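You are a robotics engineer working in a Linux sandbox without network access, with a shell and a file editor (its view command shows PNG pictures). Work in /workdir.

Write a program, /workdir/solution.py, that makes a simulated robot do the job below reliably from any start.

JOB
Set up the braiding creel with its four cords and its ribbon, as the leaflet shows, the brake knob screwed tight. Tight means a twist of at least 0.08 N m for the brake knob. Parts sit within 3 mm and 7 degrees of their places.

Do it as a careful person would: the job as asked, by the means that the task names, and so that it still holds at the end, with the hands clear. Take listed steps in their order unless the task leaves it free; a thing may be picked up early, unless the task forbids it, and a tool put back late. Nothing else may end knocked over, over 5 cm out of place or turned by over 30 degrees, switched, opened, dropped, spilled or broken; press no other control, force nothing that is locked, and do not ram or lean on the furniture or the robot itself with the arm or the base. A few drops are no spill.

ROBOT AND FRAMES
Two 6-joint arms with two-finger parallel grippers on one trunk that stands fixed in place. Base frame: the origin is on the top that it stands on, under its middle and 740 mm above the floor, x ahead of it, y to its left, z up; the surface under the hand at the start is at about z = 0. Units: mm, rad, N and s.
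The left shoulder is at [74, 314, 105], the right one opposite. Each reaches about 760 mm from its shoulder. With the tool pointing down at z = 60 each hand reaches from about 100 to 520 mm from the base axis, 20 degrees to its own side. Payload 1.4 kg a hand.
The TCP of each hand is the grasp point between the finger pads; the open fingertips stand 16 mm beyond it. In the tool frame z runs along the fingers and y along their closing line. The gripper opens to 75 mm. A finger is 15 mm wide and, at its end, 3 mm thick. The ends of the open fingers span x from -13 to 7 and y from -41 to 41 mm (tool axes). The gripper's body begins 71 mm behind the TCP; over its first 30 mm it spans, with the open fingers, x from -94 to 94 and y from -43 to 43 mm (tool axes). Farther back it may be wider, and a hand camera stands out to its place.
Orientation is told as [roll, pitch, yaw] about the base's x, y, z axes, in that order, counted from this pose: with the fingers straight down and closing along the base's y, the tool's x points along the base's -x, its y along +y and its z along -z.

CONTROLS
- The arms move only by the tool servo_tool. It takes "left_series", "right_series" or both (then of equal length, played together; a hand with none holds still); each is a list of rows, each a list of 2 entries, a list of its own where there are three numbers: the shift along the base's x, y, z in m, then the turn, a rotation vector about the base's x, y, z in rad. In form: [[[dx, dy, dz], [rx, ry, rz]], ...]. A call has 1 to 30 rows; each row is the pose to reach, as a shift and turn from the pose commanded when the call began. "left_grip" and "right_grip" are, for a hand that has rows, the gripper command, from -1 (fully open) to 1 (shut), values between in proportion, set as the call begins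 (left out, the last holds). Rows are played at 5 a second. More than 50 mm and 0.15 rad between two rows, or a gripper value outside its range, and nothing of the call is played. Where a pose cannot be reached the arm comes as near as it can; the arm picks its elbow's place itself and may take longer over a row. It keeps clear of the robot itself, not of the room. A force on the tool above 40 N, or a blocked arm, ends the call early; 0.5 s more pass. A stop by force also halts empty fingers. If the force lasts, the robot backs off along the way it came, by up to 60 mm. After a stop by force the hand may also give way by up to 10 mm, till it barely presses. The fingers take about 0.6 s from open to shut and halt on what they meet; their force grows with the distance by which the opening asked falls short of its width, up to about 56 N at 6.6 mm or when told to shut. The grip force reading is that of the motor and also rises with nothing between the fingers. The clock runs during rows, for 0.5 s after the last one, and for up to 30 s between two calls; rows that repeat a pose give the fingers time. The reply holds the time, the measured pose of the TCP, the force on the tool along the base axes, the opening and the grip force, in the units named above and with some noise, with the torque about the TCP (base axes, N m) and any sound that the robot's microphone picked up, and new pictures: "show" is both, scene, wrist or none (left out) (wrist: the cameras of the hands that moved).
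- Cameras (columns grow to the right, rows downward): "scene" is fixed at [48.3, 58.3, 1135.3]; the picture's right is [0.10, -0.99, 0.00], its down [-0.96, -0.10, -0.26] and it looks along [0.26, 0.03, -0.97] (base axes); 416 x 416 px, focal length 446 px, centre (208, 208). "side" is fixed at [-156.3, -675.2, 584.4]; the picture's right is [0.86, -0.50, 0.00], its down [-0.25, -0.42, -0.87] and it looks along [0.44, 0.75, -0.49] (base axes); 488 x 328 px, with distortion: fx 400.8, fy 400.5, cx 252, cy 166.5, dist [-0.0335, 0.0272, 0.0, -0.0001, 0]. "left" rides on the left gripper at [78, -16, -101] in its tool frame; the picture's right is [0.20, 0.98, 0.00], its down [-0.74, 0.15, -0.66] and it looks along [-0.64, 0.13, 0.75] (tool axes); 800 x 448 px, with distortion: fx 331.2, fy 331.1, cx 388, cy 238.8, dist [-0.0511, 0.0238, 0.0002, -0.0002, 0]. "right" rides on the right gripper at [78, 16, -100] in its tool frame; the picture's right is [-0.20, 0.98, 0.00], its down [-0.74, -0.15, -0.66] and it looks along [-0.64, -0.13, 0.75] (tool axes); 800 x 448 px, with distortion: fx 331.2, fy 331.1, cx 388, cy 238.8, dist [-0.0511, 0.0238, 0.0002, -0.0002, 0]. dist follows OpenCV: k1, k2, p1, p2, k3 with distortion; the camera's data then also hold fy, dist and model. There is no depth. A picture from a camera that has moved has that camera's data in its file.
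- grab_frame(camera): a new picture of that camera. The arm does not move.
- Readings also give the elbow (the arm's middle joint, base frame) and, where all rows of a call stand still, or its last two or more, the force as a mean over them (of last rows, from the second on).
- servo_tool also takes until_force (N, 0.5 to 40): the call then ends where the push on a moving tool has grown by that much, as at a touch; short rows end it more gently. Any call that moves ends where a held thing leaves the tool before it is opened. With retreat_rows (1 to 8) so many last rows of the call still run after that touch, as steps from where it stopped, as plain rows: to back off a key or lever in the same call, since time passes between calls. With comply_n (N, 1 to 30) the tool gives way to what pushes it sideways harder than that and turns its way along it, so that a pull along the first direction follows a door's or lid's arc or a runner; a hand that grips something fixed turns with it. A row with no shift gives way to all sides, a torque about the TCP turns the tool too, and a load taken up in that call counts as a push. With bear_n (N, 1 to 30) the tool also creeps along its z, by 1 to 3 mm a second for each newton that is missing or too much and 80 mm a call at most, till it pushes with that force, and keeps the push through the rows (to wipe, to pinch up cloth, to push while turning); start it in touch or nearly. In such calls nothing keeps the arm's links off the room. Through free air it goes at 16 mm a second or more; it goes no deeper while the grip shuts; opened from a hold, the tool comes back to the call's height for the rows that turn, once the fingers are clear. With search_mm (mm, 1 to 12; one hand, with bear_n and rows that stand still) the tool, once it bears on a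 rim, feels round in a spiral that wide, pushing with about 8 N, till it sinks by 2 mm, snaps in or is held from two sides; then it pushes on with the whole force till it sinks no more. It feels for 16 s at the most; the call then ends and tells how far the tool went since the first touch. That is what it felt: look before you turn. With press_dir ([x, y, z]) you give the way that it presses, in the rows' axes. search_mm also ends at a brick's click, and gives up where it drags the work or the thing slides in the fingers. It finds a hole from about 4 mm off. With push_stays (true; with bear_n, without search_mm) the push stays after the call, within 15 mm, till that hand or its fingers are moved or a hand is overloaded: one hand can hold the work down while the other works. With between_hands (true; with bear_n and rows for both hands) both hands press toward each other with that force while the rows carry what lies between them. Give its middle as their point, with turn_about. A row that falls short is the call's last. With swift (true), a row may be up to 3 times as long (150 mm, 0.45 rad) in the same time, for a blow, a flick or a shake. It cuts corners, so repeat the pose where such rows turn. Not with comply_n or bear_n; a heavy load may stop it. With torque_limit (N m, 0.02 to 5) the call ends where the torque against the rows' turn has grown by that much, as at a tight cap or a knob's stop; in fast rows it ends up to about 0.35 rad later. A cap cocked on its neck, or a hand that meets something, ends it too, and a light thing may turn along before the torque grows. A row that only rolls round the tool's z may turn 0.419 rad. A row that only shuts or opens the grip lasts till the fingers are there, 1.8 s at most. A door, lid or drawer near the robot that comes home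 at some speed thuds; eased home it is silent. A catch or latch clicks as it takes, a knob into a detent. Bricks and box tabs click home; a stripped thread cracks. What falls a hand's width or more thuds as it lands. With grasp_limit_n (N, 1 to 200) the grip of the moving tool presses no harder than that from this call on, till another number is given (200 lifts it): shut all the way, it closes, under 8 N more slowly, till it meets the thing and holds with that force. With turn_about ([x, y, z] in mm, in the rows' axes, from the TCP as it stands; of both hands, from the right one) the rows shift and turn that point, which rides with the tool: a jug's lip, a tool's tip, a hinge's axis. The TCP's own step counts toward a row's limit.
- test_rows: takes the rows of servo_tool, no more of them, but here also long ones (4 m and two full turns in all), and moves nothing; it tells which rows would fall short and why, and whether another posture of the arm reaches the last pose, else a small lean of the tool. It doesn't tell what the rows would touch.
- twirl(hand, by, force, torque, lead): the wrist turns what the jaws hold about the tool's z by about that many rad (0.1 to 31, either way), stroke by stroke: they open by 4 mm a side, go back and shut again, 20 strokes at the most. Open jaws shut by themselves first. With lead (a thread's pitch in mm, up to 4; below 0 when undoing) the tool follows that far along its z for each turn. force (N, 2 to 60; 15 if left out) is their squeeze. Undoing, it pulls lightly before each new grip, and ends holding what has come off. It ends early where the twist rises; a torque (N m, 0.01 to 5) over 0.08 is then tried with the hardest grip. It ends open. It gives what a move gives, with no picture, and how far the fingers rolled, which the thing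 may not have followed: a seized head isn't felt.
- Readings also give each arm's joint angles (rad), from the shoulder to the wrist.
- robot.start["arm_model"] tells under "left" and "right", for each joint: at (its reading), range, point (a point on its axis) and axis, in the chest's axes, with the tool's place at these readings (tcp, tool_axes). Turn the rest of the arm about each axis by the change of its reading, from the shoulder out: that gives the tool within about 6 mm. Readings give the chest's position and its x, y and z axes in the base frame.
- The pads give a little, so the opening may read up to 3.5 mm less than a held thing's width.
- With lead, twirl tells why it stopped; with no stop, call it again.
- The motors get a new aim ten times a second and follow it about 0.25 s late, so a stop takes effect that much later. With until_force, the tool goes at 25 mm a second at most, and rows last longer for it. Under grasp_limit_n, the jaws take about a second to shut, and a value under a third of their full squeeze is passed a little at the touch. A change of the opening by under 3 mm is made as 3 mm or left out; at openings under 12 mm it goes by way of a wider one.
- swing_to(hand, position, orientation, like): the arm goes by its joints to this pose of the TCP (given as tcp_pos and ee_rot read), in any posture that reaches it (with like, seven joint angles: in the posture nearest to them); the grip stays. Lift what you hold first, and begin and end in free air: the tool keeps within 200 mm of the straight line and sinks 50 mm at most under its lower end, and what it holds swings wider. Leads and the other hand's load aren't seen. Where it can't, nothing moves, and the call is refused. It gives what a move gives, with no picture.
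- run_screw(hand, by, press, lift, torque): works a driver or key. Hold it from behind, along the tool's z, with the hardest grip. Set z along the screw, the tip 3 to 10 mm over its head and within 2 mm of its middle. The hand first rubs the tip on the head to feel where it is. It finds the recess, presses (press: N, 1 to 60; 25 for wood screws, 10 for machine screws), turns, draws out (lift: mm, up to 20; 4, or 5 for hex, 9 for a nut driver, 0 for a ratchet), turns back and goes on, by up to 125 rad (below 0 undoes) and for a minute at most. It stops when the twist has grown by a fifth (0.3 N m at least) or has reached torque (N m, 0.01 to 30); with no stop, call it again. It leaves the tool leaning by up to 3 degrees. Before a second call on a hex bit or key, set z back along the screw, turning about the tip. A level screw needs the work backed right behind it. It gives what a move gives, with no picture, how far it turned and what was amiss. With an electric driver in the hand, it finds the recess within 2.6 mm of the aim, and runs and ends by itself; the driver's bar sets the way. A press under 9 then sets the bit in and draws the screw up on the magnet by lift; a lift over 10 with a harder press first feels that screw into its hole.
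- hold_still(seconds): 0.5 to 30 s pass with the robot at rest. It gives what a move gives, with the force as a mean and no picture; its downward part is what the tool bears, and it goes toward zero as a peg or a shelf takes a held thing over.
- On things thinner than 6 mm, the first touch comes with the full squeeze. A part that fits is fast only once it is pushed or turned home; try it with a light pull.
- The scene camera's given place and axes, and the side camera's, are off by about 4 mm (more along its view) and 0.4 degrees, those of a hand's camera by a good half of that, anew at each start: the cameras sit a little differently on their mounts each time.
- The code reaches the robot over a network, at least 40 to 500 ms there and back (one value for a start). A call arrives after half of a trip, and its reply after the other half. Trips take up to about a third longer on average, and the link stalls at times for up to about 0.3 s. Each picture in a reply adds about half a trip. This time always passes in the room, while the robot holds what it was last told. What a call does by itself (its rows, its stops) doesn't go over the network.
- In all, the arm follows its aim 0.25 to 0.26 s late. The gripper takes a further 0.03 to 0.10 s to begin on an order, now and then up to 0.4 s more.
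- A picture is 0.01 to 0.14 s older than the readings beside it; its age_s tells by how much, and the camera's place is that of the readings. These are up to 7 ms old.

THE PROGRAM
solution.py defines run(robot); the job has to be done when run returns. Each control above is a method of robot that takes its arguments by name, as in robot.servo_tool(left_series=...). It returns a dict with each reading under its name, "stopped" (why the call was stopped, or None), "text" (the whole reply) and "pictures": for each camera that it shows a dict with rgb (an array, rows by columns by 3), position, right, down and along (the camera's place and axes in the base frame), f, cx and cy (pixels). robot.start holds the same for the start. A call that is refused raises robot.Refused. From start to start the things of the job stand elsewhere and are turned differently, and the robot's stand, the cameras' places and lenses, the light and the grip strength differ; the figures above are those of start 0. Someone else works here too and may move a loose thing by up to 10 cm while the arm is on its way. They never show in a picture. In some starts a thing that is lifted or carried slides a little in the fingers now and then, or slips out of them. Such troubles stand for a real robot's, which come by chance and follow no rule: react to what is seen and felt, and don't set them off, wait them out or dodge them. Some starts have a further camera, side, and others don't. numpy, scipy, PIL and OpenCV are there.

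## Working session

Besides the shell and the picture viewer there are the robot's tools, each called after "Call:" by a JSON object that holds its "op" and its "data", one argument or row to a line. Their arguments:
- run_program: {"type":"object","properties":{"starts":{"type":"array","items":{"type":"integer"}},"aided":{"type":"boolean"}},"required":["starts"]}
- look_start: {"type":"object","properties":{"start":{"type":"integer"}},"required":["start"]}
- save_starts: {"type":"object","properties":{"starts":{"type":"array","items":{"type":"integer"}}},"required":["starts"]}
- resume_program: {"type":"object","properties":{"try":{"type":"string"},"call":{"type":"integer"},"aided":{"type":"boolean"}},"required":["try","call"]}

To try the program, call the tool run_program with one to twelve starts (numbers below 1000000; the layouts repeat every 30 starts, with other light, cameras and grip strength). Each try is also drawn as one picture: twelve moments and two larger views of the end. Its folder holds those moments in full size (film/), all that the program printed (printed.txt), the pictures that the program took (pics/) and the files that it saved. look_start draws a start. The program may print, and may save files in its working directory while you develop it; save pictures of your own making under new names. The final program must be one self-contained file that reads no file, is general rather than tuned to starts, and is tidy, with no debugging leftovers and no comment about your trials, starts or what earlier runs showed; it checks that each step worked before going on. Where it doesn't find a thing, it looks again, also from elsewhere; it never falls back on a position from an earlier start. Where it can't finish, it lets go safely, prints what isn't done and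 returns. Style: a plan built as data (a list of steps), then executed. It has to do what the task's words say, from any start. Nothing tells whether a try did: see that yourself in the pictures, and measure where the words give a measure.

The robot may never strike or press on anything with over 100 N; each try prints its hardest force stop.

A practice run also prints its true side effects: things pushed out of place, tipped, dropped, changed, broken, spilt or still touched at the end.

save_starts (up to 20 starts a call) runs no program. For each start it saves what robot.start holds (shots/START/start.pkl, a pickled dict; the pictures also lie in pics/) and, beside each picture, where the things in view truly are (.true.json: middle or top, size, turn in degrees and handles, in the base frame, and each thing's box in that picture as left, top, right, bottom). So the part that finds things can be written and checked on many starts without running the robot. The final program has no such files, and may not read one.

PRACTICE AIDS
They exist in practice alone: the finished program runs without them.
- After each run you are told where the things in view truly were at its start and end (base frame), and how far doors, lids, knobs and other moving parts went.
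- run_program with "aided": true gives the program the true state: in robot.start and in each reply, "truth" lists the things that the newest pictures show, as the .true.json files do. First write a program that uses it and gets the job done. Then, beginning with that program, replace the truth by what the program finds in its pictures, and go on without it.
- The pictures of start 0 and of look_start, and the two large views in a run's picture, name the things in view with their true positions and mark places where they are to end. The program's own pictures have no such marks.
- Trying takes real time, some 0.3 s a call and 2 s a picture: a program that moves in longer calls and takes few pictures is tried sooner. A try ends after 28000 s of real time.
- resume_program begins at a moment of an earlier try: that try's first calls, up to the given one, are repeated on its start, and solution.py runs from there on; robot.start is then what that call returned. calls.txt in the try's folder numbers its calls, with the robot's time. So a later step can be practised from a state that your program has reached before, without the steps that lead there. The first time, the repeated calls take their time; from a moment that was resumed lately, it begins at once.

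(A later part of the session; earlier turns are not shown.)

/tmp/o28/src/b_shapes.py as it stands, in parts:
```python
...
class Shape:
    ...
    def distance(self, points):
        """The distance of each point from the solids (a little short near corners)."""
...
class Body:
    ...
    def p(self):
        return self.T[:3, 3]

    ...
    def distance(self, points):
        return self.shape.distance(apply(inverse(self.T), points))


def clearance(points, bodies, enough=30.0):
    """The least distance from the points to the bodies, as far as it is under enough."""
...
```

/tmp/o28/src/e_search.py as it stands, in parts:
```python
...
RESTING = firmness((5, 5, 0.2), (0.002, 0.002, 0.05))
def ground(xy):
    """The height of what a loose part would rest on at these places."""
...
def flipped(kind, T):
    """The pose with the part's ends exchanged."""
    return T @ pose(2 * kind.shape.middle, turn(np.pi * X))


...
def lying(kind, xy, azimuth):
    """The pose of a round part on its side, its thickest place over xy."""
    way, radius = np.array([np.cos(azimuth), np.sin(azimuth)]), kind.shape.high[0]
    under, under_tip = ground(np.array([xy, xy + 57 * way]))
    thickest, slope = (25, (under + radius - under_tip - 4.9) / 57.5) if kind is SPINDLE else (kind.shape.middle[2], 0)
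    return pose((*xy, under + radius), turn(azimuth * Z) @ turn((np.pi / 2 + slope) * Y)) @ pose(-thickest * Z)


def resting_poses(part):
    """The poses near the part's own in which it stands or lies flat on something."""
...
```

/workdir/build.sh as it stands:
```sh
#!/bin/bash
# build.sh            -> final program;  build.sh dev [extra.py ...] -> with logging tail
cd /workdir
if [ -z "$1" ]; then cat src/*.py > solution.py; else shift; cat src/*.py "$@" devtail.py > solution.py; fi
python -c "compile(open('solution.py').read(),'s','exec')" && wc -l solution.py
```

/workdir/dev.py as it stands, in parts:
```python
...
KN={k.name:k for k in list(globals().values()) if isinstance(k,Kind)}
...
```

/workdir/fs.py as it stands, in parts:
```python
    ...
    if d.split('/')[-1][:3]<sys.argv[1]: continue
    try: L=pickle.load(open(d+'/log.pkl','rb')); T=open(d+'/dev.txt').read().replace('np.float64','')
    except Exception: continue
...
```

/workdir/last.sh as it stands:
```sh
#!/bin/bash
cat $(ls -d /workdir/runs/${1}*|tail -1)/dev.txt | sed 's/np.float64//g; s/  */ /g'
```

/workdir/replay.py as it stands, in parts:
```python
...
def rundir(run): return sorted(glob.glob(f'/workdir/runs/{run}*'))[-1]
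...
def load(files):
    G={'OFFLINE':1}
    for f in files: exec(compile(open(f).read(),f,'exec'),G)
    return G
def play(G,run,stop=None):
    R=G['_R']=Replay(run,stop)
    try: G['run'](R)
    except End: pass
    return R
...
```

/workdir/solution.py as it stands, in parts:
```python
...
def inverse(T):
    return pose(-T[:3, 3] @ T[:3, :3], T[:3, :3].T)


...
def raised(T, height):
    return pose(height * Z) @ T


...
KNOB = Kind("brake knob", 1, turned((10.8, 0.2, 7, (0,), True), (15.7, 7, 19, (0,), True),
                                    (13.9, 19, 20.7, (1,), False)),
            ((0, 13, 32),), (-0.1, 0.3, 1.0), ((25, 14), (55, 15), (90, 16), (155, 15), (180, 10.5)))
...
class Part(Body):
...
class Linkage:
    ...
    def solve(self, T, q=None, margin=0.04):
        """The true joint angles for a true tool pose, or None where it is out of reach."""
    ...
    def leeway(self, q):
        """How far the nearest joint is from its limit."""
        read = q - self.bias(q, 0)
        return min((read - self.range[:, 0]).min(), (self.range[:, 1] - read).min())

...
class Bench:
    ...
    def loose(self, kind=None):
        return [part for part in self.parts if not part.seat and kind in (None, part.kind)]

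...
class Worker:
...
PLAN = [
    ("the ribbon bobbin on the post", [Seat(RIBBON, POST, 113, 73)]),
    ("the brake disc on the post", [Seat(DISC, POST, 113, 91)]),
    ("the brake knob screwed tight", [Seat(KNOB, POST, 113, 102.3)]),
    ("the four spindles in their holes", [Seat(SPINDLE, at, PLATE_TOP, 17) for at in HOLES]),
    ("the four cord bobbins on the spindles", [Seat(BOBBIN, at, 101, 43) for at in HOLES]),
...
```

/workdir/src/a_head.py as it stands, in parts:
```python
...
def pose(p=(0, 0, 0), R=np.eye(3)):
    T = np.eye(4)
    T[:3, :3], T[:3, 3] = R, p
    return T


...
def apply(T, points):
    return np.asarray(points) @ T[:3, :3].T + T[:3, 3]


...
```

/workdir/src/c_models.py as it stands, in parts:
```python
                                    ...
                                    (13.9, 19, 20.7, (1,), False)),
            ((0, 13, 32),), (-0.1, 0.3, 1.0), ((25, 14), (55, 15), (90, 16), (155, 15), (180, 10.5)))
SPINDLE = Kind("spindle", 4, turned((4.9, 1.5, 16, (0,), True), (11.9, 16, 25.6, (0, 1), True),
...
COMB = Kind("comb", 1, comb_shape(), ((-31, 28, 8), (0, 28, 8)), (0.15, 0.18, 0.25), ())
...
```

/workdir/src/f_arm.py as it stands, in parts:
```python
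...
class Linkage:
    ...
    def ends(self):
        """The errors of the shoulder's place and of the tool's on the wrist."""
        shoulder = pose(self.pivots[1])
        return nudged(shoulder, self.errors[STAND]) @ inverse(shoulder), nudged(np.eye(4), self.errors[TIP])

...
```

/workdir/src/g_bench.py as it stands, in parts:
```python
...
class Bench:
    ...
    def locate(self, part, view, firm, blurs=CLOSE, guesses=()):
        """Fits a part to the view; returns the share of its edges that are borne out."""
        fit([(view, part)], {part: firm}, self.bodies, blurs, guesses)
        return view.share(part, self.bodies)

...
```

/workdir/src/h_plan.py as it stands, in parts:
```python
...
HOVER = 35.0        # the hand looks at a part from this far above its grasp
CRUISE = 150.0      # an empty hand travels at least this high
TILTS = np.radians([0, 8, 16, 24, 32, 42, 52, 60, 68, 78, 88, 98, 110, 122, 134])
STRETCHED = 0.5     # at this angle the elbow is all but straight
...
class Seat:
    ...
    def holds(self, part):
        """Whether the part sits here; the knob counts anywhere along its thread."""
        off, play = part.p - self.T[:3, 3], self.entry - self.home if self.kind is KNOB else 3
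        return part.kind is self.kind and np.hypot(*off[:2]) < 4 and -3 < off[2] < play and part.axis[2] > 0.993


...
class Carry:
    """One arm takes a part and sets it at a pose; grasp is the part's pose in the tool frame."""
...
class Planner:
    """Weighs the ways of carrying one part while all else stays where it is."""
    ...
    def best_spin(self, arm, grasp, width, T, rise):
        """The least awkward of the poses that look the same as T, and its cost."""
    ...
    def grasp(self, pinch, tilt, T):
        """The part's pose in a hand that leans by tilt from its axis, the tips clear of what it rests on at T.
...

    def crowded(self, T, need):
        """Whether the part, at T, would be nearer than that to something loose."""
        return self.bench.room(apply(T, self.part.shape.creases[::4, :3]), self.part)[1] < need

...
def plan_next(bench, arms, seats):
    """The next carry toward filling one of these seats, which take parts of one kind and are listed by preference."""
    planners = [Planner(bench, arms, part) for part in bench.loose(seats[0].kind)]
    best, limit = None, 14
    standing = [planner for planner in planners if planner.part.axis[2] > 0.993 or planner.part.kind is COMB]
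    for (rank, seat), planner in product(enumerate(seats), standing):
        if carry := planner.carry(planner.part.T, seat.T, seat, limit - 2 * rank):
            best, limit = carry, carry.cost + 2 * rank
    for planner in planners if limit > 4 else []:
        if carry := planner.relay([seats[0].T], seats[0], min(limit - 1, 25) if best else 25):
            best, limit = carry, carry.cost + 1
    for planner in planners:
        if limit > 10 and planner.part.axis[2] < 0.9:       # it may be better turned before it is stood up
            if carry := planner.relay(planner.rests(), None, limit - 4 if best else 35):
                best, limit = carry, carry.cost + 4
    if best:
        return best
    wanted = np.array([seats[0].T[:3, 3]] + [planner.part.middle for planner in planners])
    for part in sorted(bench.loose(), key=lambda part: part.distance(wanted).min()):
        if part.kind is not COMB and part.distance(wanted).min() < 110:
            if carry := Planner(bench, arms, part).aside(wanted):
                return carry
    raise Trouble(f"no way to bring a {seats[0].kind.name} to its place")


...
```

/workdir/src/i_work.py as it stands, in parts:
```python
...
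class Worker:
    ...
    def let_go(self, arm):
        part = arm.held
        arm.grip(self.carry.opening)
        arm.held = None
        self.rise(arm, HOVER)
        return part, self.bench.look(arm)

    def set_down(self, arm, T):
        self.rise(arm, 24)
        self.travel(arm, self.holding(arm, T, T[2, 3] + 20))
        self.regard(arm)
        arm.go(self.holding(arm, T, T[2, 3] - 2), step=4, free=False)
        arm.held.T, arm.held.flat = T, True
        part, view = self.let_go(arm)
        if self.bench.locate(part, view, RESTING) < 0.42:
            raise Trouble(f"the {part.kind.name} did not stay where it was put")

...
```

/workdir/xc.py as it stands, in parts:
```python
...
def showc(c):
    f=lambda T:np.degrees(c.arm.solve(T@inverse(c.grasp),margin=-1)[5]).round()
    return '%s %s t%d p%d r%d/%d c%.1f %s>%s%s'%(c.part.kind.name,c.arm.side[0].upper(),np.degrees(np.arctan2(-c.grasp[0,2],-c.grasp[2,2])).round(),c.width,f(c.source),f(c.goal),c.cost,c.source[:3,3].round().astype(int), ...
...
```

View /workdir/v/a.png

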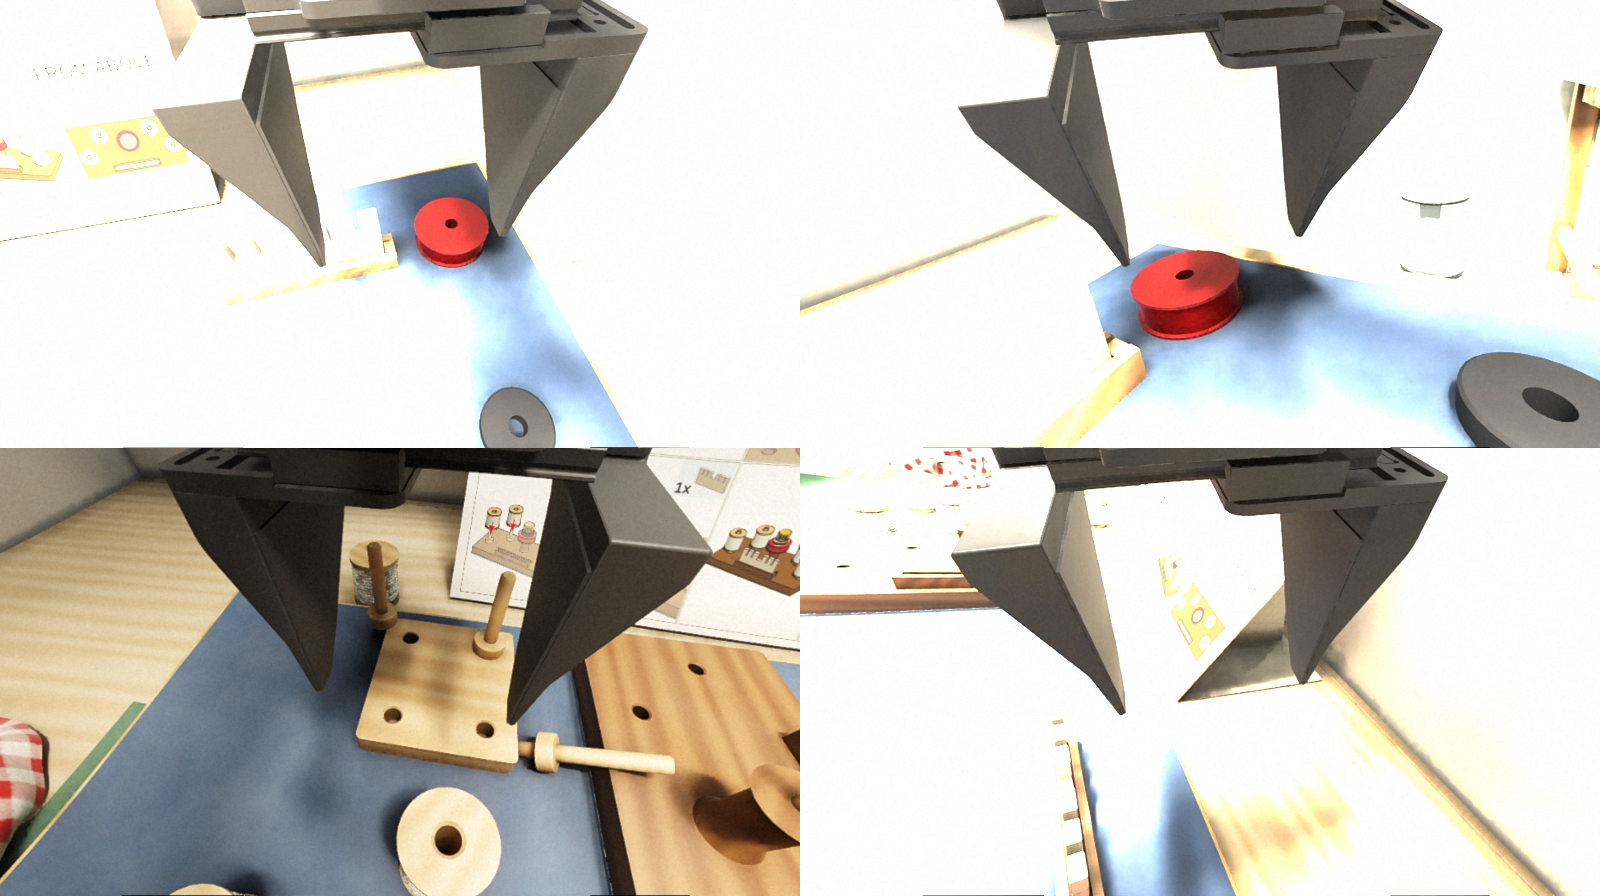

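Call:
{"op": "save_starts", "data": {
  "starts": [124,154,184,214,244,274,304,334,364,394,300,301,302,303,305,306,307,308,309,310]
}}

```text
shots/124: start.pkl, pics/000_scene.true.json, pics/000_right.true.json, pics/000_left.true.json, pics/000_side.true.json
shots/154: start.pkl, pics/000_scene.true.json, pics/000_right.true.json, pics/000_left.true.json, pics/000_side.true.json
shots/184: start.pkl, pics/000_scene.true.json, pics/000_right.true.json, pics/000_left.true.json, pics/000_side.true.json
shots/214: start.pkl, pics/000_scene.true.json, pics/000_right.true.json, pics/000_left.true.json, pics/000_side.true.json
shots/244: start.pkl, pics/000_scene.true.json, pics/000_right.true.json, pics/000_left.true.json, pics/000_side.true.json
shots/274: start.pkl, pics/000_scene.true.json, pics/000_right.true.json, pics/000_left.true.json, pics/000_side.true.json
shots/304: start.pkl, pics/000_scene.true.json, pics/000_right.true.json, pics/000_left.true.json, pics/000_side.true.json
shots/334: start.pkl, pics/000_scene.true.json, pics/000_right.true.json, pics/000_left.true.json, pics/000_side.true.json
shots/364: start.pkl, pics/000_scene.true.json, pics/000_right.true.json, pics/000_left.true.json, pics/000_side.true.json
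shots/394: start.pkl, pics/000_scene.true.json, pics/000_right.true.json, pics/000_left.true.json, pics/000_side.true.json
shots/300: start.pkl, pics/000_scene.true.json, pics/000_right.true.json, pics/000_left.true.json, pics/000_side.true.json
shots/301: start.pkl, pics/000_scene.true.json, pics/000_right.true.json, pics/000_left.true.json, pics/000_side.true.json
shots/302: start.pkl, pics/000_scene.true.json, pics/000_right.true.json, pics/000_left.true.json, pics/000_side.true.json
shots/303: start.pkl, pics/000_scene.true.json, pics/000_right.true.json, pics/000_left.true.json, pics/000_side.true.json
shots/305: start.pkl, pics/000_scene.true.json, pics/000_right.true.json, pics/000_left.true.json, pics/000_side.true.json
shots/306: start.pkl, pics/000_scene.true.json, pics/000_right.true.json, pics/000_left.true.json, pics/000_side.true.json
shots/307: start.pkl, pics/000_scene.true.json, pics/000_right.true.json, pics/000_left.true.json, pics/000_side.true.json
shots/308: start.pkl, pics/000_scene.true.json, pics/000_right.true.json, pics/000_left.true.json, pics/000_side.true.json
shots/309: start.pkl, pics/000_scene.true.json, pics/000_right.true.json, pics/000_left.true.json, pics/000_side.true.json
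shots/310: start.pkl, pics/000_scene.true.json, pics/000_right.true.json, pics/000_left.true.json, pics/000_side.true.json
```

```bash
cd /workdir; df -h . | tail -1; cat > t49.py <<'EOF'
import glob,cv2,numpy as np,os,pickle,sys
rows=[]
for d in sorted(glob.glob('shots/*'),key=lambda d:int(d[6:])):
    s=pickle.load(open(d+'/start.pkl','rb')); r={k:(p['rgb'].mean(),(p['rgb'].min(axis=2)>245).mean()) for k,p in s['pictures'].items()}
    rows.append((int(d[6:]),r))
for cam in ('left','right','scene','side'):
    m=np.array([r[cam] for n,r in rows if cam in r]); print(cam,len(m),'mean pct',np.percentile(m[:,0],(0,5,50,95,100)).round(),'sat',np.percentile(m[:,1],(50,95,100)).round(2))
for n,r in rows:
    if any(v[1]>0.12 or v[0]<80 or v[0]>170 for v in r.values()): print(n,{k:(int(v[0]),round(float(v[1]),2)) for k,v in r.items()})
EOF
python t49.py
```

```text
/dev/vda        252G  4.6G   77G   6% /
left 50 mean pct [108. 113. 128. 144. 164.] sat [0.   0.05 0.08]
right 50 mean pct [ 92. 104. 126. 156. 226.] sat [0.   0.08 0.72]
scene 50 mean pct [104. 108. 133. 147. 155.] sat [0.   0.03 0.08]
side 50 mean pct [ 91. 105. 128. 150. 157.] sat [0.01 0.06 0.21]
13 {'scene': (132, 0.0), 'right': (176, 0.18), 'left': (131, 0.03), 'side': (141, 0.02)}
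22 {'scene': (128, 0.0), 'right': (131, 0.0), 'left': (131, 0.0), 'side': (156, 0.21)}
124 {'scene': (133, 0.01), 'right': (225, 0.72), 'left': (133, 0.0), 'side': (147, 0.06)}
```

Call:
{"op": "save_starts", "data": {
  "starts": [311,312,313,314,315,316,317,318,319,320,321,322,323,324,325,326,327,328,329,330]
}}

```text
shots/311: start.pkl, pics/000_scene.true.json, pics/000_right.true.json, pics/000_left.true.json, pics/000_side.true.json
shots/312: start.pkl, pics/000_scene.true.json, pics/000_right.true.json, pics/000_left.true.json, pics/000_side.true.json
shots/313: start.pkl, pics/000_scene.true.json, pics/000_right.true.json, pics/000_left.true.json, pics/000_side.true.json
shots/314: start.pkl, pics/000_scene.true.json, pics/000_right.true.json, pics/000_left.true.json, pics/000_side.true.json
shots/315: start.pkl, pics/000_scene.true.json, pics/000_right.true.json, pics/000_left.true.json, pics/000_side.true.json
shots/316: start.pkl, pics/000_scene.true.json, pics/000_right.true.json, pics/000_left.true.json, pics/000_side.true.json
shots/317: start.pkl, pics/000_scene.true.json, pics/000_right.true.json, pics/000_left.true.json, pics/000_side.true.json
shots/318: start.pkl, pics/000_scene.true.json, pics/000_right.true.json, pics/000_left.true.json, pics/000_side.true.json
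shots/319: start.pkl, pics/000_scene.true.json, pics/000_right.true.json, pics/000_left.true.json, pics/000_side.true.json
shots/320: start.pkl, pics/000_scene.true.json, pics/000_right.true.json, pics/000_left.true.json, pics/000_side.true.json
shots/321: start.pkl, pics/000_scene.true.json, pics/000_right.true.json, pics/000_left.true.json, pics/000_side.true.json
shots/322: start.pkl, pics/000_scene.true.json, pics/000_right.true.json, pics/000_left.true.json, pics/000_side.true.json
shots/323: start.pkl, pics/000_scene.true.json, pics/000_right.true.json, pics/000_left.true.json, pics/000_side.true.json
shots/324: start.pkl, pics/000_scene.true.json, pics/000_right.true.json, pics/000_left.true.json, pics/000_side.true.json
shots/325: start.pkl, pics/000_scene.true.json, pics/000_right.true.json, pics/000_left.true.json, pics/000_side.true.json
shots/326: start.pkl, pics/000_scene.true.json, pics/000_right.true.json, pics/000_left.true.json, pics/000_side.true.json
shots/327: start.pkl, pics/000_scene.true.json, pics/000_right.true.json, pics/000_left.true.json, pics/000_side.true.json
shots/328: start.pkl, pics/000_scene.true.json, pics/000_right.true.json, pics/000_left.true.json, pics/000_side.true.json
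shots/329: start.pkl, pics/000_scene.true.json, pics/000_right.true.json, pics/000_left.true.json, pics/000_side.true.json
shots/330: start.pkl, pics/000_scene.true.json, pics/000_right.true.json, pics/000_left.true.json, pics/000_side.true.json
```

Call:
{"op": "save_starts", "data": {
  "starts": [331,332,333,335,336,337,338,339,340,341,342,343,344,345,346,347,348,349,350,351]
}}

```text
shots/331: start.pkl, pics/000_scene.true.json, pics/000_right.true.json, pics/000_left.true.json, pics/000_side.true.json
shots/332: start.pkl, pics/000_scene.true.json, pics/000_right.true.json, pics/000_left.true.json, pics/000_side.true.json
shots/333: start.pkl, pics/000_scene.true.json, pics/000_right.true.json, pics/000_left.true.json, pics/000_side.true.json
shots/335: start.pkl, pics/000_scene.true.json, pics/000_right.true.json, pics/000_left.true.json, pics/000_side.true.json
shots/336: start.pkl, pics/000_scene.true.json, pics/000_right.true.json, pics/000_left.true.json, pics/000_side.true.json
shots/337: start.pkl, pics/000_scene.true.json, pics/000_right.true.json, pics/000_left.true.json, pics/000_side.true.json
shots/338: start.pkl, pics/000_scene.true.json, pics/000_right.true.json, pics/000_left.true.json, pics/000_side.true.json
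shots/339: start.pkl, pics/000_scene.true.json, pics/000_right.true.json, pics/000_left.true.json, pics/000_side.true.json
shots/340: start.pkl, pics/000_scene.true.json, pics/000_right.true.json, pics/000_left.true.json, pics/000_side.true.json
shots/341: start.pkl, pics/000_scene.true.json, pics/000_right.true.json, pics/000_left.true.json, pics/000_side.true.json
shots/342: start.pkl, pics/000_scene.true.json, pics/000_right.true.json, pics/000_left.true.json, pics/000_side.true.json
shots/343: start.pkl, pics/000_scene.true.json, pics/000_right.true.json, pics/000_left.true.json, pics/000_side.true.json
shots/344: start.pkl, pics/000_scene.true.json, pics/000_right.true.json, pics/000_left.true.json, pics/000_side.true.json
shots/345: start.pkl, pics/000_scene.true.json, pics/000_right.true.json, pics/000_left.true.json, pics/000_side.true.json
shots/346: start.pkl, pics/000_scene.true.json, pics/000_right.true.json, pics/000_left.true.json, pics/000_side.true.json
shots/347: start.pkl, pics/000_scene.true.json, pics/000_right.true.json, pics/000_left.true.json, pics/000_side.true.json
shots/348: start.pkl, pics/000_scene.true.json, pics/000_right.true.json, pics/000_left.true.json, pics/000_side.true.json
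shots/349: start.pkl, pics/000_scene.true.json, pics/000_right.true.json, pics/000_left.true.json, pics/000_side.true.json
shots/350: start.pkl, pics/000_scene.true.json, pics/000_right.true.json, pics/000_left.true.json, pics/000_side.true.json
shots/351: start.pkl, pics/000_scene.true.json, pics/000_right.true.json, pics/000_left.true.json, pics/000_side.true.json
```

Call:
{"op": "save_starts", "data": {
  "starts": [352,353,354,355,356,357,358,359,360,361,362,363,365,366,367,368,369,370,371,372]
}}

```text
shots/352: start.pkl, pics/000_scene.true.json, pics/000_right.true.json, pics/000_left.true.json, pics/000_side.true.json
shots/353: start.pkl, pics/000_scene.true.json, pics/000_right.true.json, pics/000_left.true.json, pics/000_side.true.json
shots/354: start.pkl, pics/000_scene.true.json, pics/000_right.true.json, pics/000_left.true.json, pics/000_side.true.json
shots/355: start.pkl, pics/000_scene.true.json, pics/000_right.true.json, pics/000_left.true.json, pics/000_side.true.json
shots/356: start.pkl, pics/000_scene.true.json, pics/000_right.true.json, pics/000_left.true.json, pics/000_side.true.json
shots/357: start.pkl, pics/000_scene.true.json, pics/000_right.true.json, pics/000_left.true.json, pics/000_side.true.json
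shots/358: start.pkl, pics/000_scene.true.json, pics/000_right.true.json, pics/000_left.true.json, pics/000_side.true.json
shots/359: start.pkl, pics/000_scene.true.json, pics/000_right.true.json, pics/000_left.true.json, pics/000_side.true.json
shots/360: start.pkl, pics/000_scene.true.json, pics/000_right.true.json, pics/000_left.true.json, pics/000_side.true.json
shots/361: start.pkl, pics/000_scene.true.json, pics/000_right.true.json, pics/000_left.true.json, pics/000_side.true.json
shots/362: start.pkl, pics/000_scene.true.json, pics/000_right.true.json, pics/000_left.true.json, pics/000_side.true.json
shots/363: start.pkl, pics/000_scene.true.json, pics/000_right.true.json, pics/000_left.true.json, pics/000_side.true.json
shots/365: start.pkl, pics/000_scene.true.json, pics/000_right.true.json, pics/000_left.true.json, pics/000_side.true.json
shots/366: start.pkl, pics/000_scene.true.json, pics/000_right.true.json, pics/000_left.true.json, pics/000_side.true.json
shots/367: start.pkl, pics/000_scene.true.json, pics/000_right.true.json, pics/000_left.true.json, pics/000_side.true.json
shots/368: start.pkl, pics/000_scene.true.json, pics/000_right.true.json, pics/000_left.true.json, pics/000_side.true.json
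shots/369: start.pkl, pics/000_scene.true.json, pics/000_right.true.json, pics/000_left.true.json, pics/000_side.true.json
shots/370: start.pkl, pics/000_scene.true.json, pics/000_right.true.json, pics/000_left.true.json, pics/000_side.true.json
shots/371: start.pkl, pics/000_scene.true.json, pics/000_right.true.json, pics/000_left.true.json, pics/000_side.true.json
shots/372: start.pkl, pics/000_scene.true.json, pics/000_right.true.json, pics/000_left.true.json, pics/000_side.true.json
```

Call:
{"op": "save_starts", "data": {
  "starts": [373,374,375,376,377,378,379,380,381,382,383,384,385,386,387,388,389,390,391,392]
}}

```text
shots/373: start.pkl, pics/000_scene.true.json, pics/000_right.true.json, pics/000_left.true.json, pics/000_side.true.json
shots/374: start.pkl, pics/000_scene.true.json, pics/000_right.true.json, pics/000_left.true.json, pics/000_side.true.json
shots/375: start.pkl, pics/000_scene.true.json, pics/000_right.true.json, pics/000_left.true.json, pics/000_side.true.json
shots/376: start.pkl, pics/000_scene.true.json, pics/000_right.true.json, pics/000_left.true.json, pics/000_side.true.json
shots/377: start.pkl, pics/000_scene.true.json, pics/000_right.true.json, pics/000_left.true.json, pics/000_side.true.json
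shots/378: start.pkl, pics/000_scene.true.json, pics/000_right.true.json, pics/000_left.true.json, pics/000_side.true.json
shots/379: start.pkl, pics/000_scene.true.json, pics/000_right.true.json, pics/000_left.true.json, pics/000_side.true.json
shots/380: start.pkl, pics/000_scene.true.json, pics/000_right.true.json, pics/000_left.true.json, pics/000_side.true.json
shots/381: start.pkl, pics/000_scene.true.json, pics/000_right.true.json, pics/000_left.true.json, pics/000_side.true.json
shots/382: start.pkl, pics/000_scene.true.json, pics/000_right.true.json, pics/000_left.true.json, pics/000_side.true.json
shots/383: start.pkl, pics/000_scene.true.json, pics/000_right.true.json, pics/000_left.true.json, pics/000_side.true.json
shots/384: start.pkl, pics/000_scene.true.json, pics/000_right.true.json, pics/000_left.true.json, pics/000_side.true.json
shots/385: start.pkl, pics/000_scene.true.json, pics/000_right.true.json, pics/000_left.true.json, pics/000_side.true.json
shots/386: start.pkl, pics/000_scene.true.json, pics/000_right.true.json, pics/000_left.true.json, pics/000_side.true.json
shots/387: start.pkl, pics/000_scene.true.json, pics/000_right.true.json, pics/000_left.true.json, pics/000_side.true.json
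shots/388: start.pkl, pics/000_scene.true.json, pics/000_right.true.json, pics/000_left.true.json, pics/000_side.true.json
shots/389: start.pkl, pics/000_scene.true.json, pics/000_right.true.json, pics/000_left.true.json, pics/000_side.true.json
shots/390: start.pkl, pics/000_scene.true.json, pics/000_right.true.json, pics/000_left.true.json, pics/000_side.true.json
shots/391: start.pkl, pics/000_scene.true.json, pics/000_right.true.json, pics/000_left.true.json, pics/000_side.true.json
shots/392: start.pkl, pics/000_scene.true.json, pics/000_right.true.json, pics/000_left.true.json, pics/000_side.true.json
```

Call:
{"op": "save_starts", "data": {
  "starts": [393,395,396,397,398,399,400,401,402,403,404,405,406,407,408,409,410,411,412,413]
}}

```text
shots/393: start.pkl, pics/000_scene.true.json, pics/000_right.true.json, pics/000_left.true.json, pics/000_side.true.json
shots/395: start.pkl, pics/000_scene.true.json, pics/000_right.true.json, pics/000_left.true.json, pics/000_side.true.json
shots/396: start.pkl, pics/000_scene.true.json, pics/000_right.true.json, pics/000_left.true.json, pics/000_side.true.json
shots/397: start.pkl, pics/000_scene.true.json, pics/000_right.true.json, pics/000_left.true.json, pics/000_side.true.json
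shots/398: start.pkl, pics/000_scene.true.json, pics/000_right.true.json, pics/000_left.true.json, pics/000_side.true.json
shots/399: start.pkl, pics/000_scene.true.json, pics/000_right.true.json, pics/000_left.true.json, pics/000_side.true.json
shots/400: start.pkl, pics/000_scene.true.json, pics/000_right.true.json, pics/000_left.true.json, pics/000_side.true.json
shots/401: start.pkl, pics/000_scene.true.json, pics/000_right.true.json, pics/000_left.true.json, pics/000_side.true.json
shots/402: start.pkl, pics/000_scene.true.json, pics/000_right.true.json, pics/000_left.true.json, pics/000_side.true.json
shots/403: start.pkl, pics/000_scene.true.json, pics/000_right.true.json, pics/000_left.true.json, pics/000_side.true.json
shots/404: start.pkl, pics/000_scene.true.json, pics/000_right.true.json, pics/000_left.true.json, pics/000_side.true.json
shots/405: start.pkl, pics/000_scene.true.json, pics/000_right.true.json, pics/000_left.true.json, pics/000_side.true.json
shots/406: start.pkl, pics/000_scene.true.json, pics/000_right.true.json, pics/000_left.true.json, pics/000_side.true.json
shots/407: start.pkl, pics/000_scene.true.json, pics/000_right.true.json, pics/000_left.true.json, pics/000_side.true.json
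shots/408: start.pkl, pics/000_scene.true.json, pics/000_right.true.json, pics/000_left.true.json, pics/000_side.true.json
shots/409: start.pkl, pics/000_scene.true.json, pics/000_right.true.json, pics/000_left.true.json, pics/000_side.true.json
shots/410: start.pkl, pics/000_scene.true.json, pics/000_right.true.json, pics/000_left.true.json, pics/000_side.true.json
shots/411: start.pkl, pics/000_scene.true.json, pics/000_right.true.json, pics/000_left.true.json, pics/000_side.true.json
shots/412: start.pkl, pics/000_scene.true.json, pics/000_right.true.json, pics/000_left.true.json, pics/000_side.true.json
shots/413: start.pkl, pics/000_scene.true.json, pics/000_right.true.json, pics/000_left.true.json, pics/000_side.true.json
```

```bash
cd /workdir; python t49.py; ./last.sh "035*start127" | grep "^===" | cut -c1-170;  ./last.sh "035*start127" | grep -A12 "===== survey" | grep found | tail -11; ./last.sh "035*start134" | grep -B6 -A12 "has left its place" | cut -c1-220
```

```text
left 150 mean pct [ 97. 107. 124. 148. 164.] sat [0.   0.05 0.08]
right 150 mean pct [ 86.  98. 125. 149. 226.] sat [0.   0.07 0.72]
scene 150 mean pct [102. 107. 130. 148. 188.] sat [0.   0.03 0.26]
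side 150 mean pct [ 91. 111. 129. 149. 174.] sat [0.01 0.06 0.21]
13 {'scene': (132, 0.0), 'right': (176, 0.18), 'left': (131, 0.03), 'side': (141, 0.02)}
22 {'scene': (128, 0.0), 'right': (131, 0.0), 'left': (131, 0.0), 'side': (156, 0.21)}
124 {'scene': (133, 0.01), 'right': (225, 0.72), 'left': (133, 0.0), 'side': (147, 0.06)}
389 {'scene': (138, 0.0), 'right': (137, 0.0), 'left': (132, 0.0), 'side': (173, 0.1)}
393 {'scene': (187, 0.26), 'right': (134, 0.0), 'left': (120, 0.0), 'side': (127, 0.0)}
===== survey #39 46s leaflet [178. -60. -0.]
===== #39 ribbon bobbin R t0 p56 r-2/2 c3.6 [ -73 -476 9]>[ -65 -205 9] 3s
===== TROUBLE #50 the right arm was stopped: stopped in row 7 (right hand): the held thing left the tool; the commanded pose is now the measured one
===== TROUBLE #53 the ribbon bobbin has left the fingers
===== survey #89 43s leaflet [179. -60. -0.]
===== #89 ribbon bobbin R t0 p56 r42/2 c3.6 [ -48 -449 9]>[ -65 -205 9] 3s
===== #104 ribbon bobbin L t8 p56 r12/-6 c0.4 [ -65 -207 9]>[ 0 15 73] seat 1s
=== entered #125 ribbon bobbin calls 9 inject [0. 0. 0.]
===== #131 brake disc R t0 p38 r31/24 c3.9 [ 83 -432 9]>[ -5 -205 9] 2s
===== #149 brake disc L t8 p38 r6/-6 c0.6 [ -6 -204 9]>[ 0 15 91] seat 0s
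=== entered #170 brake disc calls 9 inject [0. 0. 0.]
===== #175 brake knob R t0 p32 r2/-21 c2.7 [ -66 -388 9]>[ -65 -160 9] 0s
===== #191 brake knob L t8 p32 r-6/8 c0.1 [ -64 -162 9]>[ 0 15 102] seat 0s
===== TROUBLE #204 the left arm was stopped: stopped in row 10 (left hand): the held thing left the tool; the commanded pose is now the measured one
=== entered #204 brake knob calls 2 inject [0. 0. 0.]
===== TROUBLE #207 the brake knob has left the fingers
===== survey #252 41s leaflet [178. -60. -0.]
===== #252 spindle L t8 p10 r-6/-4 c0.0 [ 37 -110 9]>[ -5 235 9] 1s
===== #267 spindle L t8 p10 r5/-47 c0.2 [ 55 105 9]>[-125 115 9] 1s
===== TROUBLE #282 no way to bring a brake knob to its place
===== survey #327 41s leaflet [178. -60. -0.]
===== TROUBLE #327 no way to bring a brake knob to its place
===== survey #370 41s leaflet [178. -60. -0.]
===== TROUBLE #370 no way to bring a brake knob to its place
 found spindle [ 54.1 238.5 23.5] True err [ 0.6 0.2 -0.2] tilt 97/96
 found comb [ 70.3 -334.2 9.3] True err [0.1 0.8 0.3] tilt 0/0
 found cord bobbin [-35.8 164.6 9.2] True err [ 0.2 -0.5 0.2] tilt 0/0
 found cord bobbin [-117.7 209.4 9.2] True err [ 0.4 -0.6 0.2] tilt 0/0
 found cord bobbin [-77.8 288.5 9.1] True err [ 0.2 -0.5 0.1] tilt 0/0
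 found cord bobbin [184.3 201.8 -0.1] True err [ 0.3 -0.2 -0.1] tilt 0/0
 found spindle [ -5.4 235.3 9. ] True err [ 0.6 -0.8 -0. ] tilt 0/0
 found spindle [-123.9 115.3 9.1] True err [ 0.2 -0.7 0.1] tilt 0/0
 found spindle [106.2 332.7 8.8] True err [ 0.2 -0.3 -0.2] tilt 0/0
 found brake knob [ 5.4 -163.8 30. ] True err [ 0.5 1.3 -0.5] tilt 180/180
 found spindle [ 54. 238.6 23.9] True err [ 0.5 0.2 -0.2] tilt 97/97
 #485 grip F [-0.9, -1.3, 0.2] M [0.0, -0.03, 0.01] w 24.7 0.0 [ 0.3 -51.5 30.9]
 look r #487 [-0.4 -0.6 0.5 2. 2.2 -0.7] 416/525 
 look l #490 [-0.2 0.5 0.2 -1.1 2.2 1.6] 192/259 
 look l #492 [ 0.7 0.6 -0.2 -0.1 -1.2 -2.4] 314/367 
 look l #494 [-0.3 0.6 -0.4 0.8 -0.3 -1.8] 323/372 
 seated comb 432/617 bobbin 191/260 e knob 151/217 e disc 123/191 bobbin 193/291 bobbin 186/415 bobbin 146/353 bobbin 77/267 pindle 12/40 pindle 13/27 pindle 14/31 pindle 13/33
===== TROUBLE #494 a part has left its place
 look l #497 [-0.5 -1.3 0.8 -1.3 -6.5 0.8] 313/365 
 look l #499 [-0.7 -0.7 1.5 1.8 -3. 3.5] 300/419 
 look l #501 [ 0.6 -0.4 0.2 1.5 4.9 1.7] 322/347 
 look l #503 [-0.4 0.6 -0.1 -0.1 0.1 0.1] 445/481 
 look l #505 [ 0.4 -0.5 0.7 0.3 2.2 0. ] 325/356 
 look l #507 [0.4 0.5 0.5 0. 2. 1.1] 257/275 
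 look r #510 [ 0.1 0.2 -0.1 -0.4 2.2 -2.3] 327/352 
 look r #512 [-0.5 -0.6 0.7 3. -5.7 -1.3] 270/308 
 look r #514 [ 0.9 -0.9 -0.2 3.6 -3. 0.7] 379/412 
 look r #516 [ 0.4 0.4 -0.2 -1.8 3. 1.2] 390/420 
 look r #518 [ 0.3 0.5 0.8 1.7 0.4 -0.4] 337/361 
 look r #520 [ 0.1 0.1 -0.2 0.4 0.8 -0. ] 223/233 
```

```bash
cd /workdir
mkdir -p /tmp/o31; tar xzf bak/src_031.tgz -C /tmp/o31; grep -n "KNOB" /tmp/o31/src/h_plan.py; cat > t50.py <<'EOF'
import io,contextlib,sys
from replay import *
def upto(run,n):
    G=load([rundir(run)+'/solution.py']); W=G['Worker']; i0=W.__init__; keep=[]
    def init(s,*a): keep.append(s); i0(s,*a)
    W.__init__=init
    with contextlib.redirect_stdout(io.StringIO()): play(G,run,n)
    w=keep[0]
    pickle.dump(dict(errors=[a.errors for a in w.arms],stand=w.bench.stand,leaflet=w.bench.leaflet.T,parts=[(p.kind.name,p.T,bool(p.seat),p.flat) for p in w.bench.parts],start=w.robot.start),open(f'v/state_{run}_{n}.pkl','wb'))
if __name__=='__main__': upto(sys.argv[1],int(sys.argv[2]))
EOF
(python t50.py 035_start135 169 & python t50.py 035_start127 252; wait); ls v/state_*
cat > t51.py <<'EOF'
from t35 import *
def restore(f):
    d=pickle.load(open(f,'rb'))
    class Rb: start=d['start']
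    w=Worker(Rb,[]); B=w.bench; B.leaflet.T=d['leaflet']; seats=[x for _,s in PLAN for x in s]
    for a,e in zip(w.arms,d['errors']): a.errors=e
    for n,T,seated,flat in d['parts']:
        p=Part(KN[n],T); p.flat=flat; B.parts.append(p)
        if seated: p.seat=[x for x in seats if x.holds(p)][0]
    return w,B
if __name__=='__main__':
    w,B=restore('v/state_035_start135_169.pkl'); p=B.loose(KNOB)[0]; pl=Planner(B,w.arms,p); x=PLAN[2][1][0]
    for a in w.arms:
        print(a.side,a.errors[:12].round(3))
        for t in np.radians([0,8,12,16,24,32]):
            g=pl.grasp(KNOB.pinches[0],t,p.T); c,T=pl.best_spin(a,g,32,x.T,HOVER)
            print(np.degrees(t).round(),'%.2f'%c,'' if T is None else [None if (q:=a.solve(raised(T,h)@inverse(g),margin=-1)) is None else round(a.leeway(q),3) for h in (0,25,35)])
EOF
python t51.py | sed 's/np.float64//g'
```

```text
20:        off, play = part.p - self.T[:3, 3], self.entry - self.home if self.kind is KNOB else 3
136:        tilts = TILTS[TILTS < (np.pi if not seat else 0.15 if kind is KNOB else 0.6 if kind is SPINDLE else 0.75)]
v/state_035_start127_252.pkl
v/state_035_start135_169.pkl
left [ 0.002 -0.005 -0.003 -0.057 -0.023  0.025  0.     0.007 -0.002 -0.021  0.002  0.001]
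0.0 inf 
8.0 inf 
12.0 0.71 [(0.27), (0.164), (0.118)]
16.0 0.08 [(0.373), (0.269), (0.226)]
24.0 0.18 [(0.573), (0.473), (0.432)]
32.0 0.41 [(0.772), (0.673), (0.633)]
right [-0.007 -0.002  0.008  0.058 -0.017 -0.002  0.     0.009 -0.004 -0.003  0.006  0.006]
0.0 inf 
8.0 inf 
12.0 inf 
16.0 inf 
24.0 inf 
32.0 0.40 [(0.661), (0.535), (0.476)]
```

```bash
cd /workdir; python - <<'EOF'
p='src/h_plan.py'; s=open(p).read()
s=s.replace("TILTS = np.radians([0, 8, 16, 24, 32, 42, 52, 60, 68, 78, 88, 98, 110, 122, 134])","TILTS = np.radians([0, 8, 16, 24, 32, 42, 52, 60, 68, 78, 88, 98, 110, 122, 134, 143])")
old=s[s.index("        tilts = TILTS[TILTS < (np.pi"):s.index("    def crowded(")]
new='''        tilts = TILTS[TILTS < (np.pi if not seat else 0.3 if kind is KNOB else 0.6)]
        tip = 0.3 * (kind is KNOB and slants[0] > slants[1] + 1)     # being turned over, it is let go still tipped
        if seat and self.crowded(goal, 4):
            return None
        for tilt, (rank, pinch), sign, arm in product(sorted(tilts, key=lambda tilt: abs(tilt - slants.mean())),
                                                      enumerate(kind.pinches), (1, -1), self.arms):
            manner, poses, leans = (arm, kind, pinch, sign * tilt), [None, None], np.array([tilt, tilt - tip])
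            costs = np.r_[(leans - slants) ** 2, 0.5 * (sign < 0) + 0.5 * rank]
            if costs.max() > 1.7 or (sign < 0 and (seat or tilt == 0)):
                continue
            costs[2] += 0.7 * max(self.bench.setbacks[manner] - 1, 0) + 1.5 * bool(seat and kind is KNOB and tilt > 0.2)
            grasps = [self.grasp(pinch, sign * lean, source) for lean in leans if costs.sum() < limit]
            if not grasps or any(grasp is None for grasp in grasps):
                continue
            for end in (0, 1)[::order]:
                if costs.sum() < limit:
                    costs[end], poses[end] = self.best_spin(arm, grasps[end], pinch[2], *ends[end])
            if costs.sum() < limit:
                limit, release = costs.sum(), raised(poses[1] @ inverse(grasps[1]) @ grasps[0], 7 * tip)
                best = Carry(arm, self.part, grasps[0], pinch[2], poses[0], release, limit, manner, seat)
        return best

'''
s=s.replace(old,new)
s=s.replace("        if part.kind is not COMB and part.distance(wanted).min() < 110:","        if part.kind not in (COMB, seats[0].kind) and part.distance(wanted).min() < 110:")
open(p,'w').write(s)
p='src/c_models.py'; s=open(p).read()
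s=s.replace("            ((0, 13, 32),), (-0.1, 0.3, 1.0), ((25, 14)","            ((0, 13, 32), (0, 9, 32)), (-0.1, 0.3, 1.0), ((25, 14)")
open(p,'w').write(s)
p='src/i_work.py'; s=open(p).read()
s=s.replace('''        part, view = self.let_go(arm)
        if self.bench.locate(part, view, RESTING) < 0.42:''','''        part, view = self.let_go(arm)
        part.T = resting_poses(part)[0]
        if self.bench.locate(part, view, RESTING) < 0.42:''')
open(p,'w').write(s)
EOF
cat > t52.py <<'EOF'
from t51 import *
def chain(w,B,seats,s=''):
    t=time.time()
    try:
        for _ in range(5):
            c=plan_next(B,w.arms,seats); s+=' | '+showc(c)+' sl%d'%np.degrees(np.arccos(np.clip(c.goal[2,2],-1,1))); c.part.T,c.part.seat=c.goal,c.seat
            if c.seat: break
            c.part.T=resting_poses(c.part)[0]
    except Trouble as e: s+=' !!! '+str(e)
    print(s,'%.0fs'%(time.time()-t),flush=True)
if sys.argv[1]=='0':
    for f in ('v/state_035_start135_169.pkl','v/state_035_start127_252.pkl'):
        w,B=restore(f); chain(w,B,PLAN[2][1])
rng=np.random.default_rng(int(sys.argv[1]))
for i in range(7):
    w,B=restore(('v/state_035_start135_169.pkl','v/state_035_start127_252.pkl')[i%2]); p=B.loose(KNOB)[0]
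    while True:
        xy=np.array([rng.uniform(-150,150),rng.uniform(-490,60)]); T=flipped(KNOB,pose((*xy,ground(xy[None])[0]))) if i%3 else lying(KNOB,xy,rng.uniform(0,6.3))
        if clearance(apply(T,KNOB.shape.creases[:,:3]),[b for b in B.bodies if b is not p])>-0.5: break
    p.T=T; chain(w,B,PLAN[2][1],'%s %s'%(xy.round(),T[:3,2].round(1)))
EOF
(timeout 560 python t52.py 0 > v/c1.txt 2>&1 & timeout 560 python t52.py 1 > v/c2.txt 2>&1; wait); cat v/c1.txt v/c2.txt | sed 's/np.float64//g'
```

```text
 | knL t16 p32 r6/-3 c1.7 sl0 1s
 | knL t143 p32 r-86/-29 c8.1>[-125 -150] az-90 sl107 | knR t-52 p32 r-31/-62 c5.3>[ -68 -202] az-45 sl17 | knL t8 p32 r-3/8 c0.1 sl0 40s
[  41. -342.] [1.  0.3 0. ] | knR t122 p32 r-3/94 c8.5>[-134 -155] az-30 sl90 | knR t52 p32 r54/-2 c5.7>[-127 -118] az59 sl17 | knL t16 p32 r-6/-3 c1.7 sl0 46s
[ 124. -156.] [ 0. -0. -1.] | knL t143 p32 r-100/-29 c8.6>[-125 -150] az-90 sl107 | knR t-52 p32 r-31/-62 c5.3>[ -68 -202] az-45 sl17 | knL t8 p32 r-3/8 c0.1 sl0 38s
[  69. -191.] [ 0. -0. -1.] | knR t-143 p32 r0/55 c8.3>[-116 -165] az150 sl107 | knL t-52 p32 r28/-82 c6.9>[ -68 -117] az30 sl17 | knL t16 p32 r3/-3 c1.7 sl0 51s
[131. -41.] [1. 0. 0.] | knL t98 p32 r23/-100 c5.8>[   4 -155] az-149 sl90 | knL t52 p32 r-81/32 c4.6>[  -9 -159] az-14 sl17 | knL t8 p32 r-27/8 c0.2 sl0 40s
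[ 107. -472.] [ 0. -0. -1.] | knR t-143 p32 r7/55 c8.7>[-116 -165] az150 sl107 | knL t-52 p32 r28/-82 c6.9>[ -68 -117] az30 sl17 | knL t16 p32 r3/-3 c1.7 sl0 47s
[ 109. -192.] [ 0. -0. -1.] | knL t-143 p32 r24/71 c8.5>[-116 -200] az-150 sl107 | knR t-52 p32 r28/-62 c5.2>[ -68 -202] az-45 sl17 | knL t8 p32 r-3/8 c0.1 sl0 42s
[ -60. -258.] [1.  0.2 0. ] | knR t88 p32 r18/68 c5.6>[ -74 -155] az-30 sl90 | knR t60 p32 r54/5 c7.2>[ -68 -118] az45 sl17 | knL t16 p32 r3/-3 c1.7 sl0 45s
[ 135. -318.] [-0.9  0.5  0. ] | knR t-78 p32 r38/15 c5.3>[ -56 -155] az-149 sl90 | knL t52 p32 r-78/21 c6.1>[ -68 -158] az-30 sl17 | knL t16 p32 r6/-3 c1.7 sl0 49s
[  98. -265.] [ 0. -0. -1.] | knL t143 p32 r112/-25 c10.7>[-125 -195] az-90 sl107 | knR t-52 p32 r-37/-62 c5.3>[ -68 -202] az-45 sl17 | knL t8 p32 r-3/8 c0.1 sl0 38s
[  15. -475.] [ 0. -0. -1.] | knR t143 p32 r52/97 c7.3>[-134 -155] az-30 sl107 | knR t52 p32 r54/-2 c5.7>[-127 -118] az59 sl17 | knL t16 p32 r-6/-3 c1.7 sl0 45s
[  76. -194.] [-0.5  0.9  0. ] | knL t-78 p32 r-18/23 c5.7>[ -56 -165] az150 sl90 | knL t-52 p32 r24/-60 c5.0>[ -68 -118] az45 sl17 | knL t8 p32 r4/8 c0.1 sl0 41s
[ -14. -416.] [ 0. -0. -1.] | knR t143 p32 r46/97 c7.1>[-134 -155] az-30 sl107 | knR t52 p32 r54/-2 c5.7>[-127 -118] az59 sl17 | knL t16 p32 r-6/-3 c1.7 sl0 51s
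[ -29. -378.] [ 0. -0. -1.] | knR t143 p32 r-56/-66 c8.2>[-120 -169] az119 sl107 | knL t-52 p32 r2/-60 c4.9>[ -68 -118] az45 sl17 | knL t8 p32 r4/8 c0.1 sl0 41s
[-4. 49.] [ 1.  -0.2  0. ] | boL t16 p44 r2/6 c0.2>[ -65 -160] az19 sl0 | spL t78 p10 r-69/30 c2.1>[-146  103] az29 sl96 !!! no way to bring a brake knob to its place 9s
```

```bash
cd /workdir; ./build.sh dev xc.py; cat xs2.py | head -50
```

```text
1918 solution.py

def main(robot):
    instrument(robot)
    w=Worker(robot,[s for _,ss in PLAN for s in ss]); w.wake(); w.survey()
    k0=int(robot.start['left_tcp_pos'][0]*10); rng=np.random.default_rng(k0)
    w.fill(PLAN[3][1]); seat=PLAN[4][1][k0%4]
    w.fill([seat])
    part=[p for p in w.bench.parts if p.seat is seat][0]; part.seat=None
    c=Planner(w.bench,w.arms,part).carry(part.T,seat.T,seat); w.take(c); arm=c.arm; T0=arm.tool
    B0=[t for t in robot.start['truth'] if t['name']=='creel base'][0]['centre']
    def sp():
        b=[t for t in robot.truth if t['name']=='creel base'][0]['centre']
        S=[np.r_[min((np.subtract(t['centre'],b)[:2]-h for h in HOLES),key=np.linalg.norm),t['centre'][2]-59,t['tilt']] for t in robot.truth if t['name']=='creel spindle']
        t=min([t for t in robot.truth if t['name']=='cord bobbin'],key=lambda t:np.hypot(t['centre'][0]-b[0]-seat.T[0,3],t['centre'][1]-b[1]-seat.T[1,3]))
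        return np.r_[np.abs(S).max(axis=0),np.subtract(b,B0)[:2],t['centre'][2]-68,min(t['tilt'],180-t['tilt'])].astype(int)
    def bad(s): return max(s[:2])>3 or s[2]>2 or max(abs(s[4:6]))>2
    for h,N in ((2,6),(6,6),(15,6),(30,5)):
        for k in range(N):
            arm.go(pose(h*Z)@T0,step=4,free=False); s0=sp()
            arm.grip(60); s1=sp(); P('CYC drop',h,k,s0,'->',s1)
            if bad(s1): print('event',h,k,s0,s1); return
            arm.go(T0,free=False); w.close_in(arm,T0,1.5); arm.grip(0,grasp_limit_n=SQUEEZE)
    arm.go(pose(68*Z)@T0,step=4,free=False)
    for k in range(45):
        a=rng.uniform(0,6.3); off=np.array([np.cos(a),np.sin(a),0])*rng.uniform(1,4.5)
        for h in (64,60): arm.go(pose(off+h*Z)@T0,step=4)
        arm.go(pose(off+49*Z)@T0,step=3,free=False); s0=sp(); F=arm.reply[arm.side+'_contact_force']
        arm.go(pose(off+68*Z)@T0,step=8,free=False); s1=sp(); P('CYC poke',k,off.round(1),s0,F,'->',s1)
        if bad(s0) or bad(s1): print('event poke',k,s0,s1); return
    print('no event')
```

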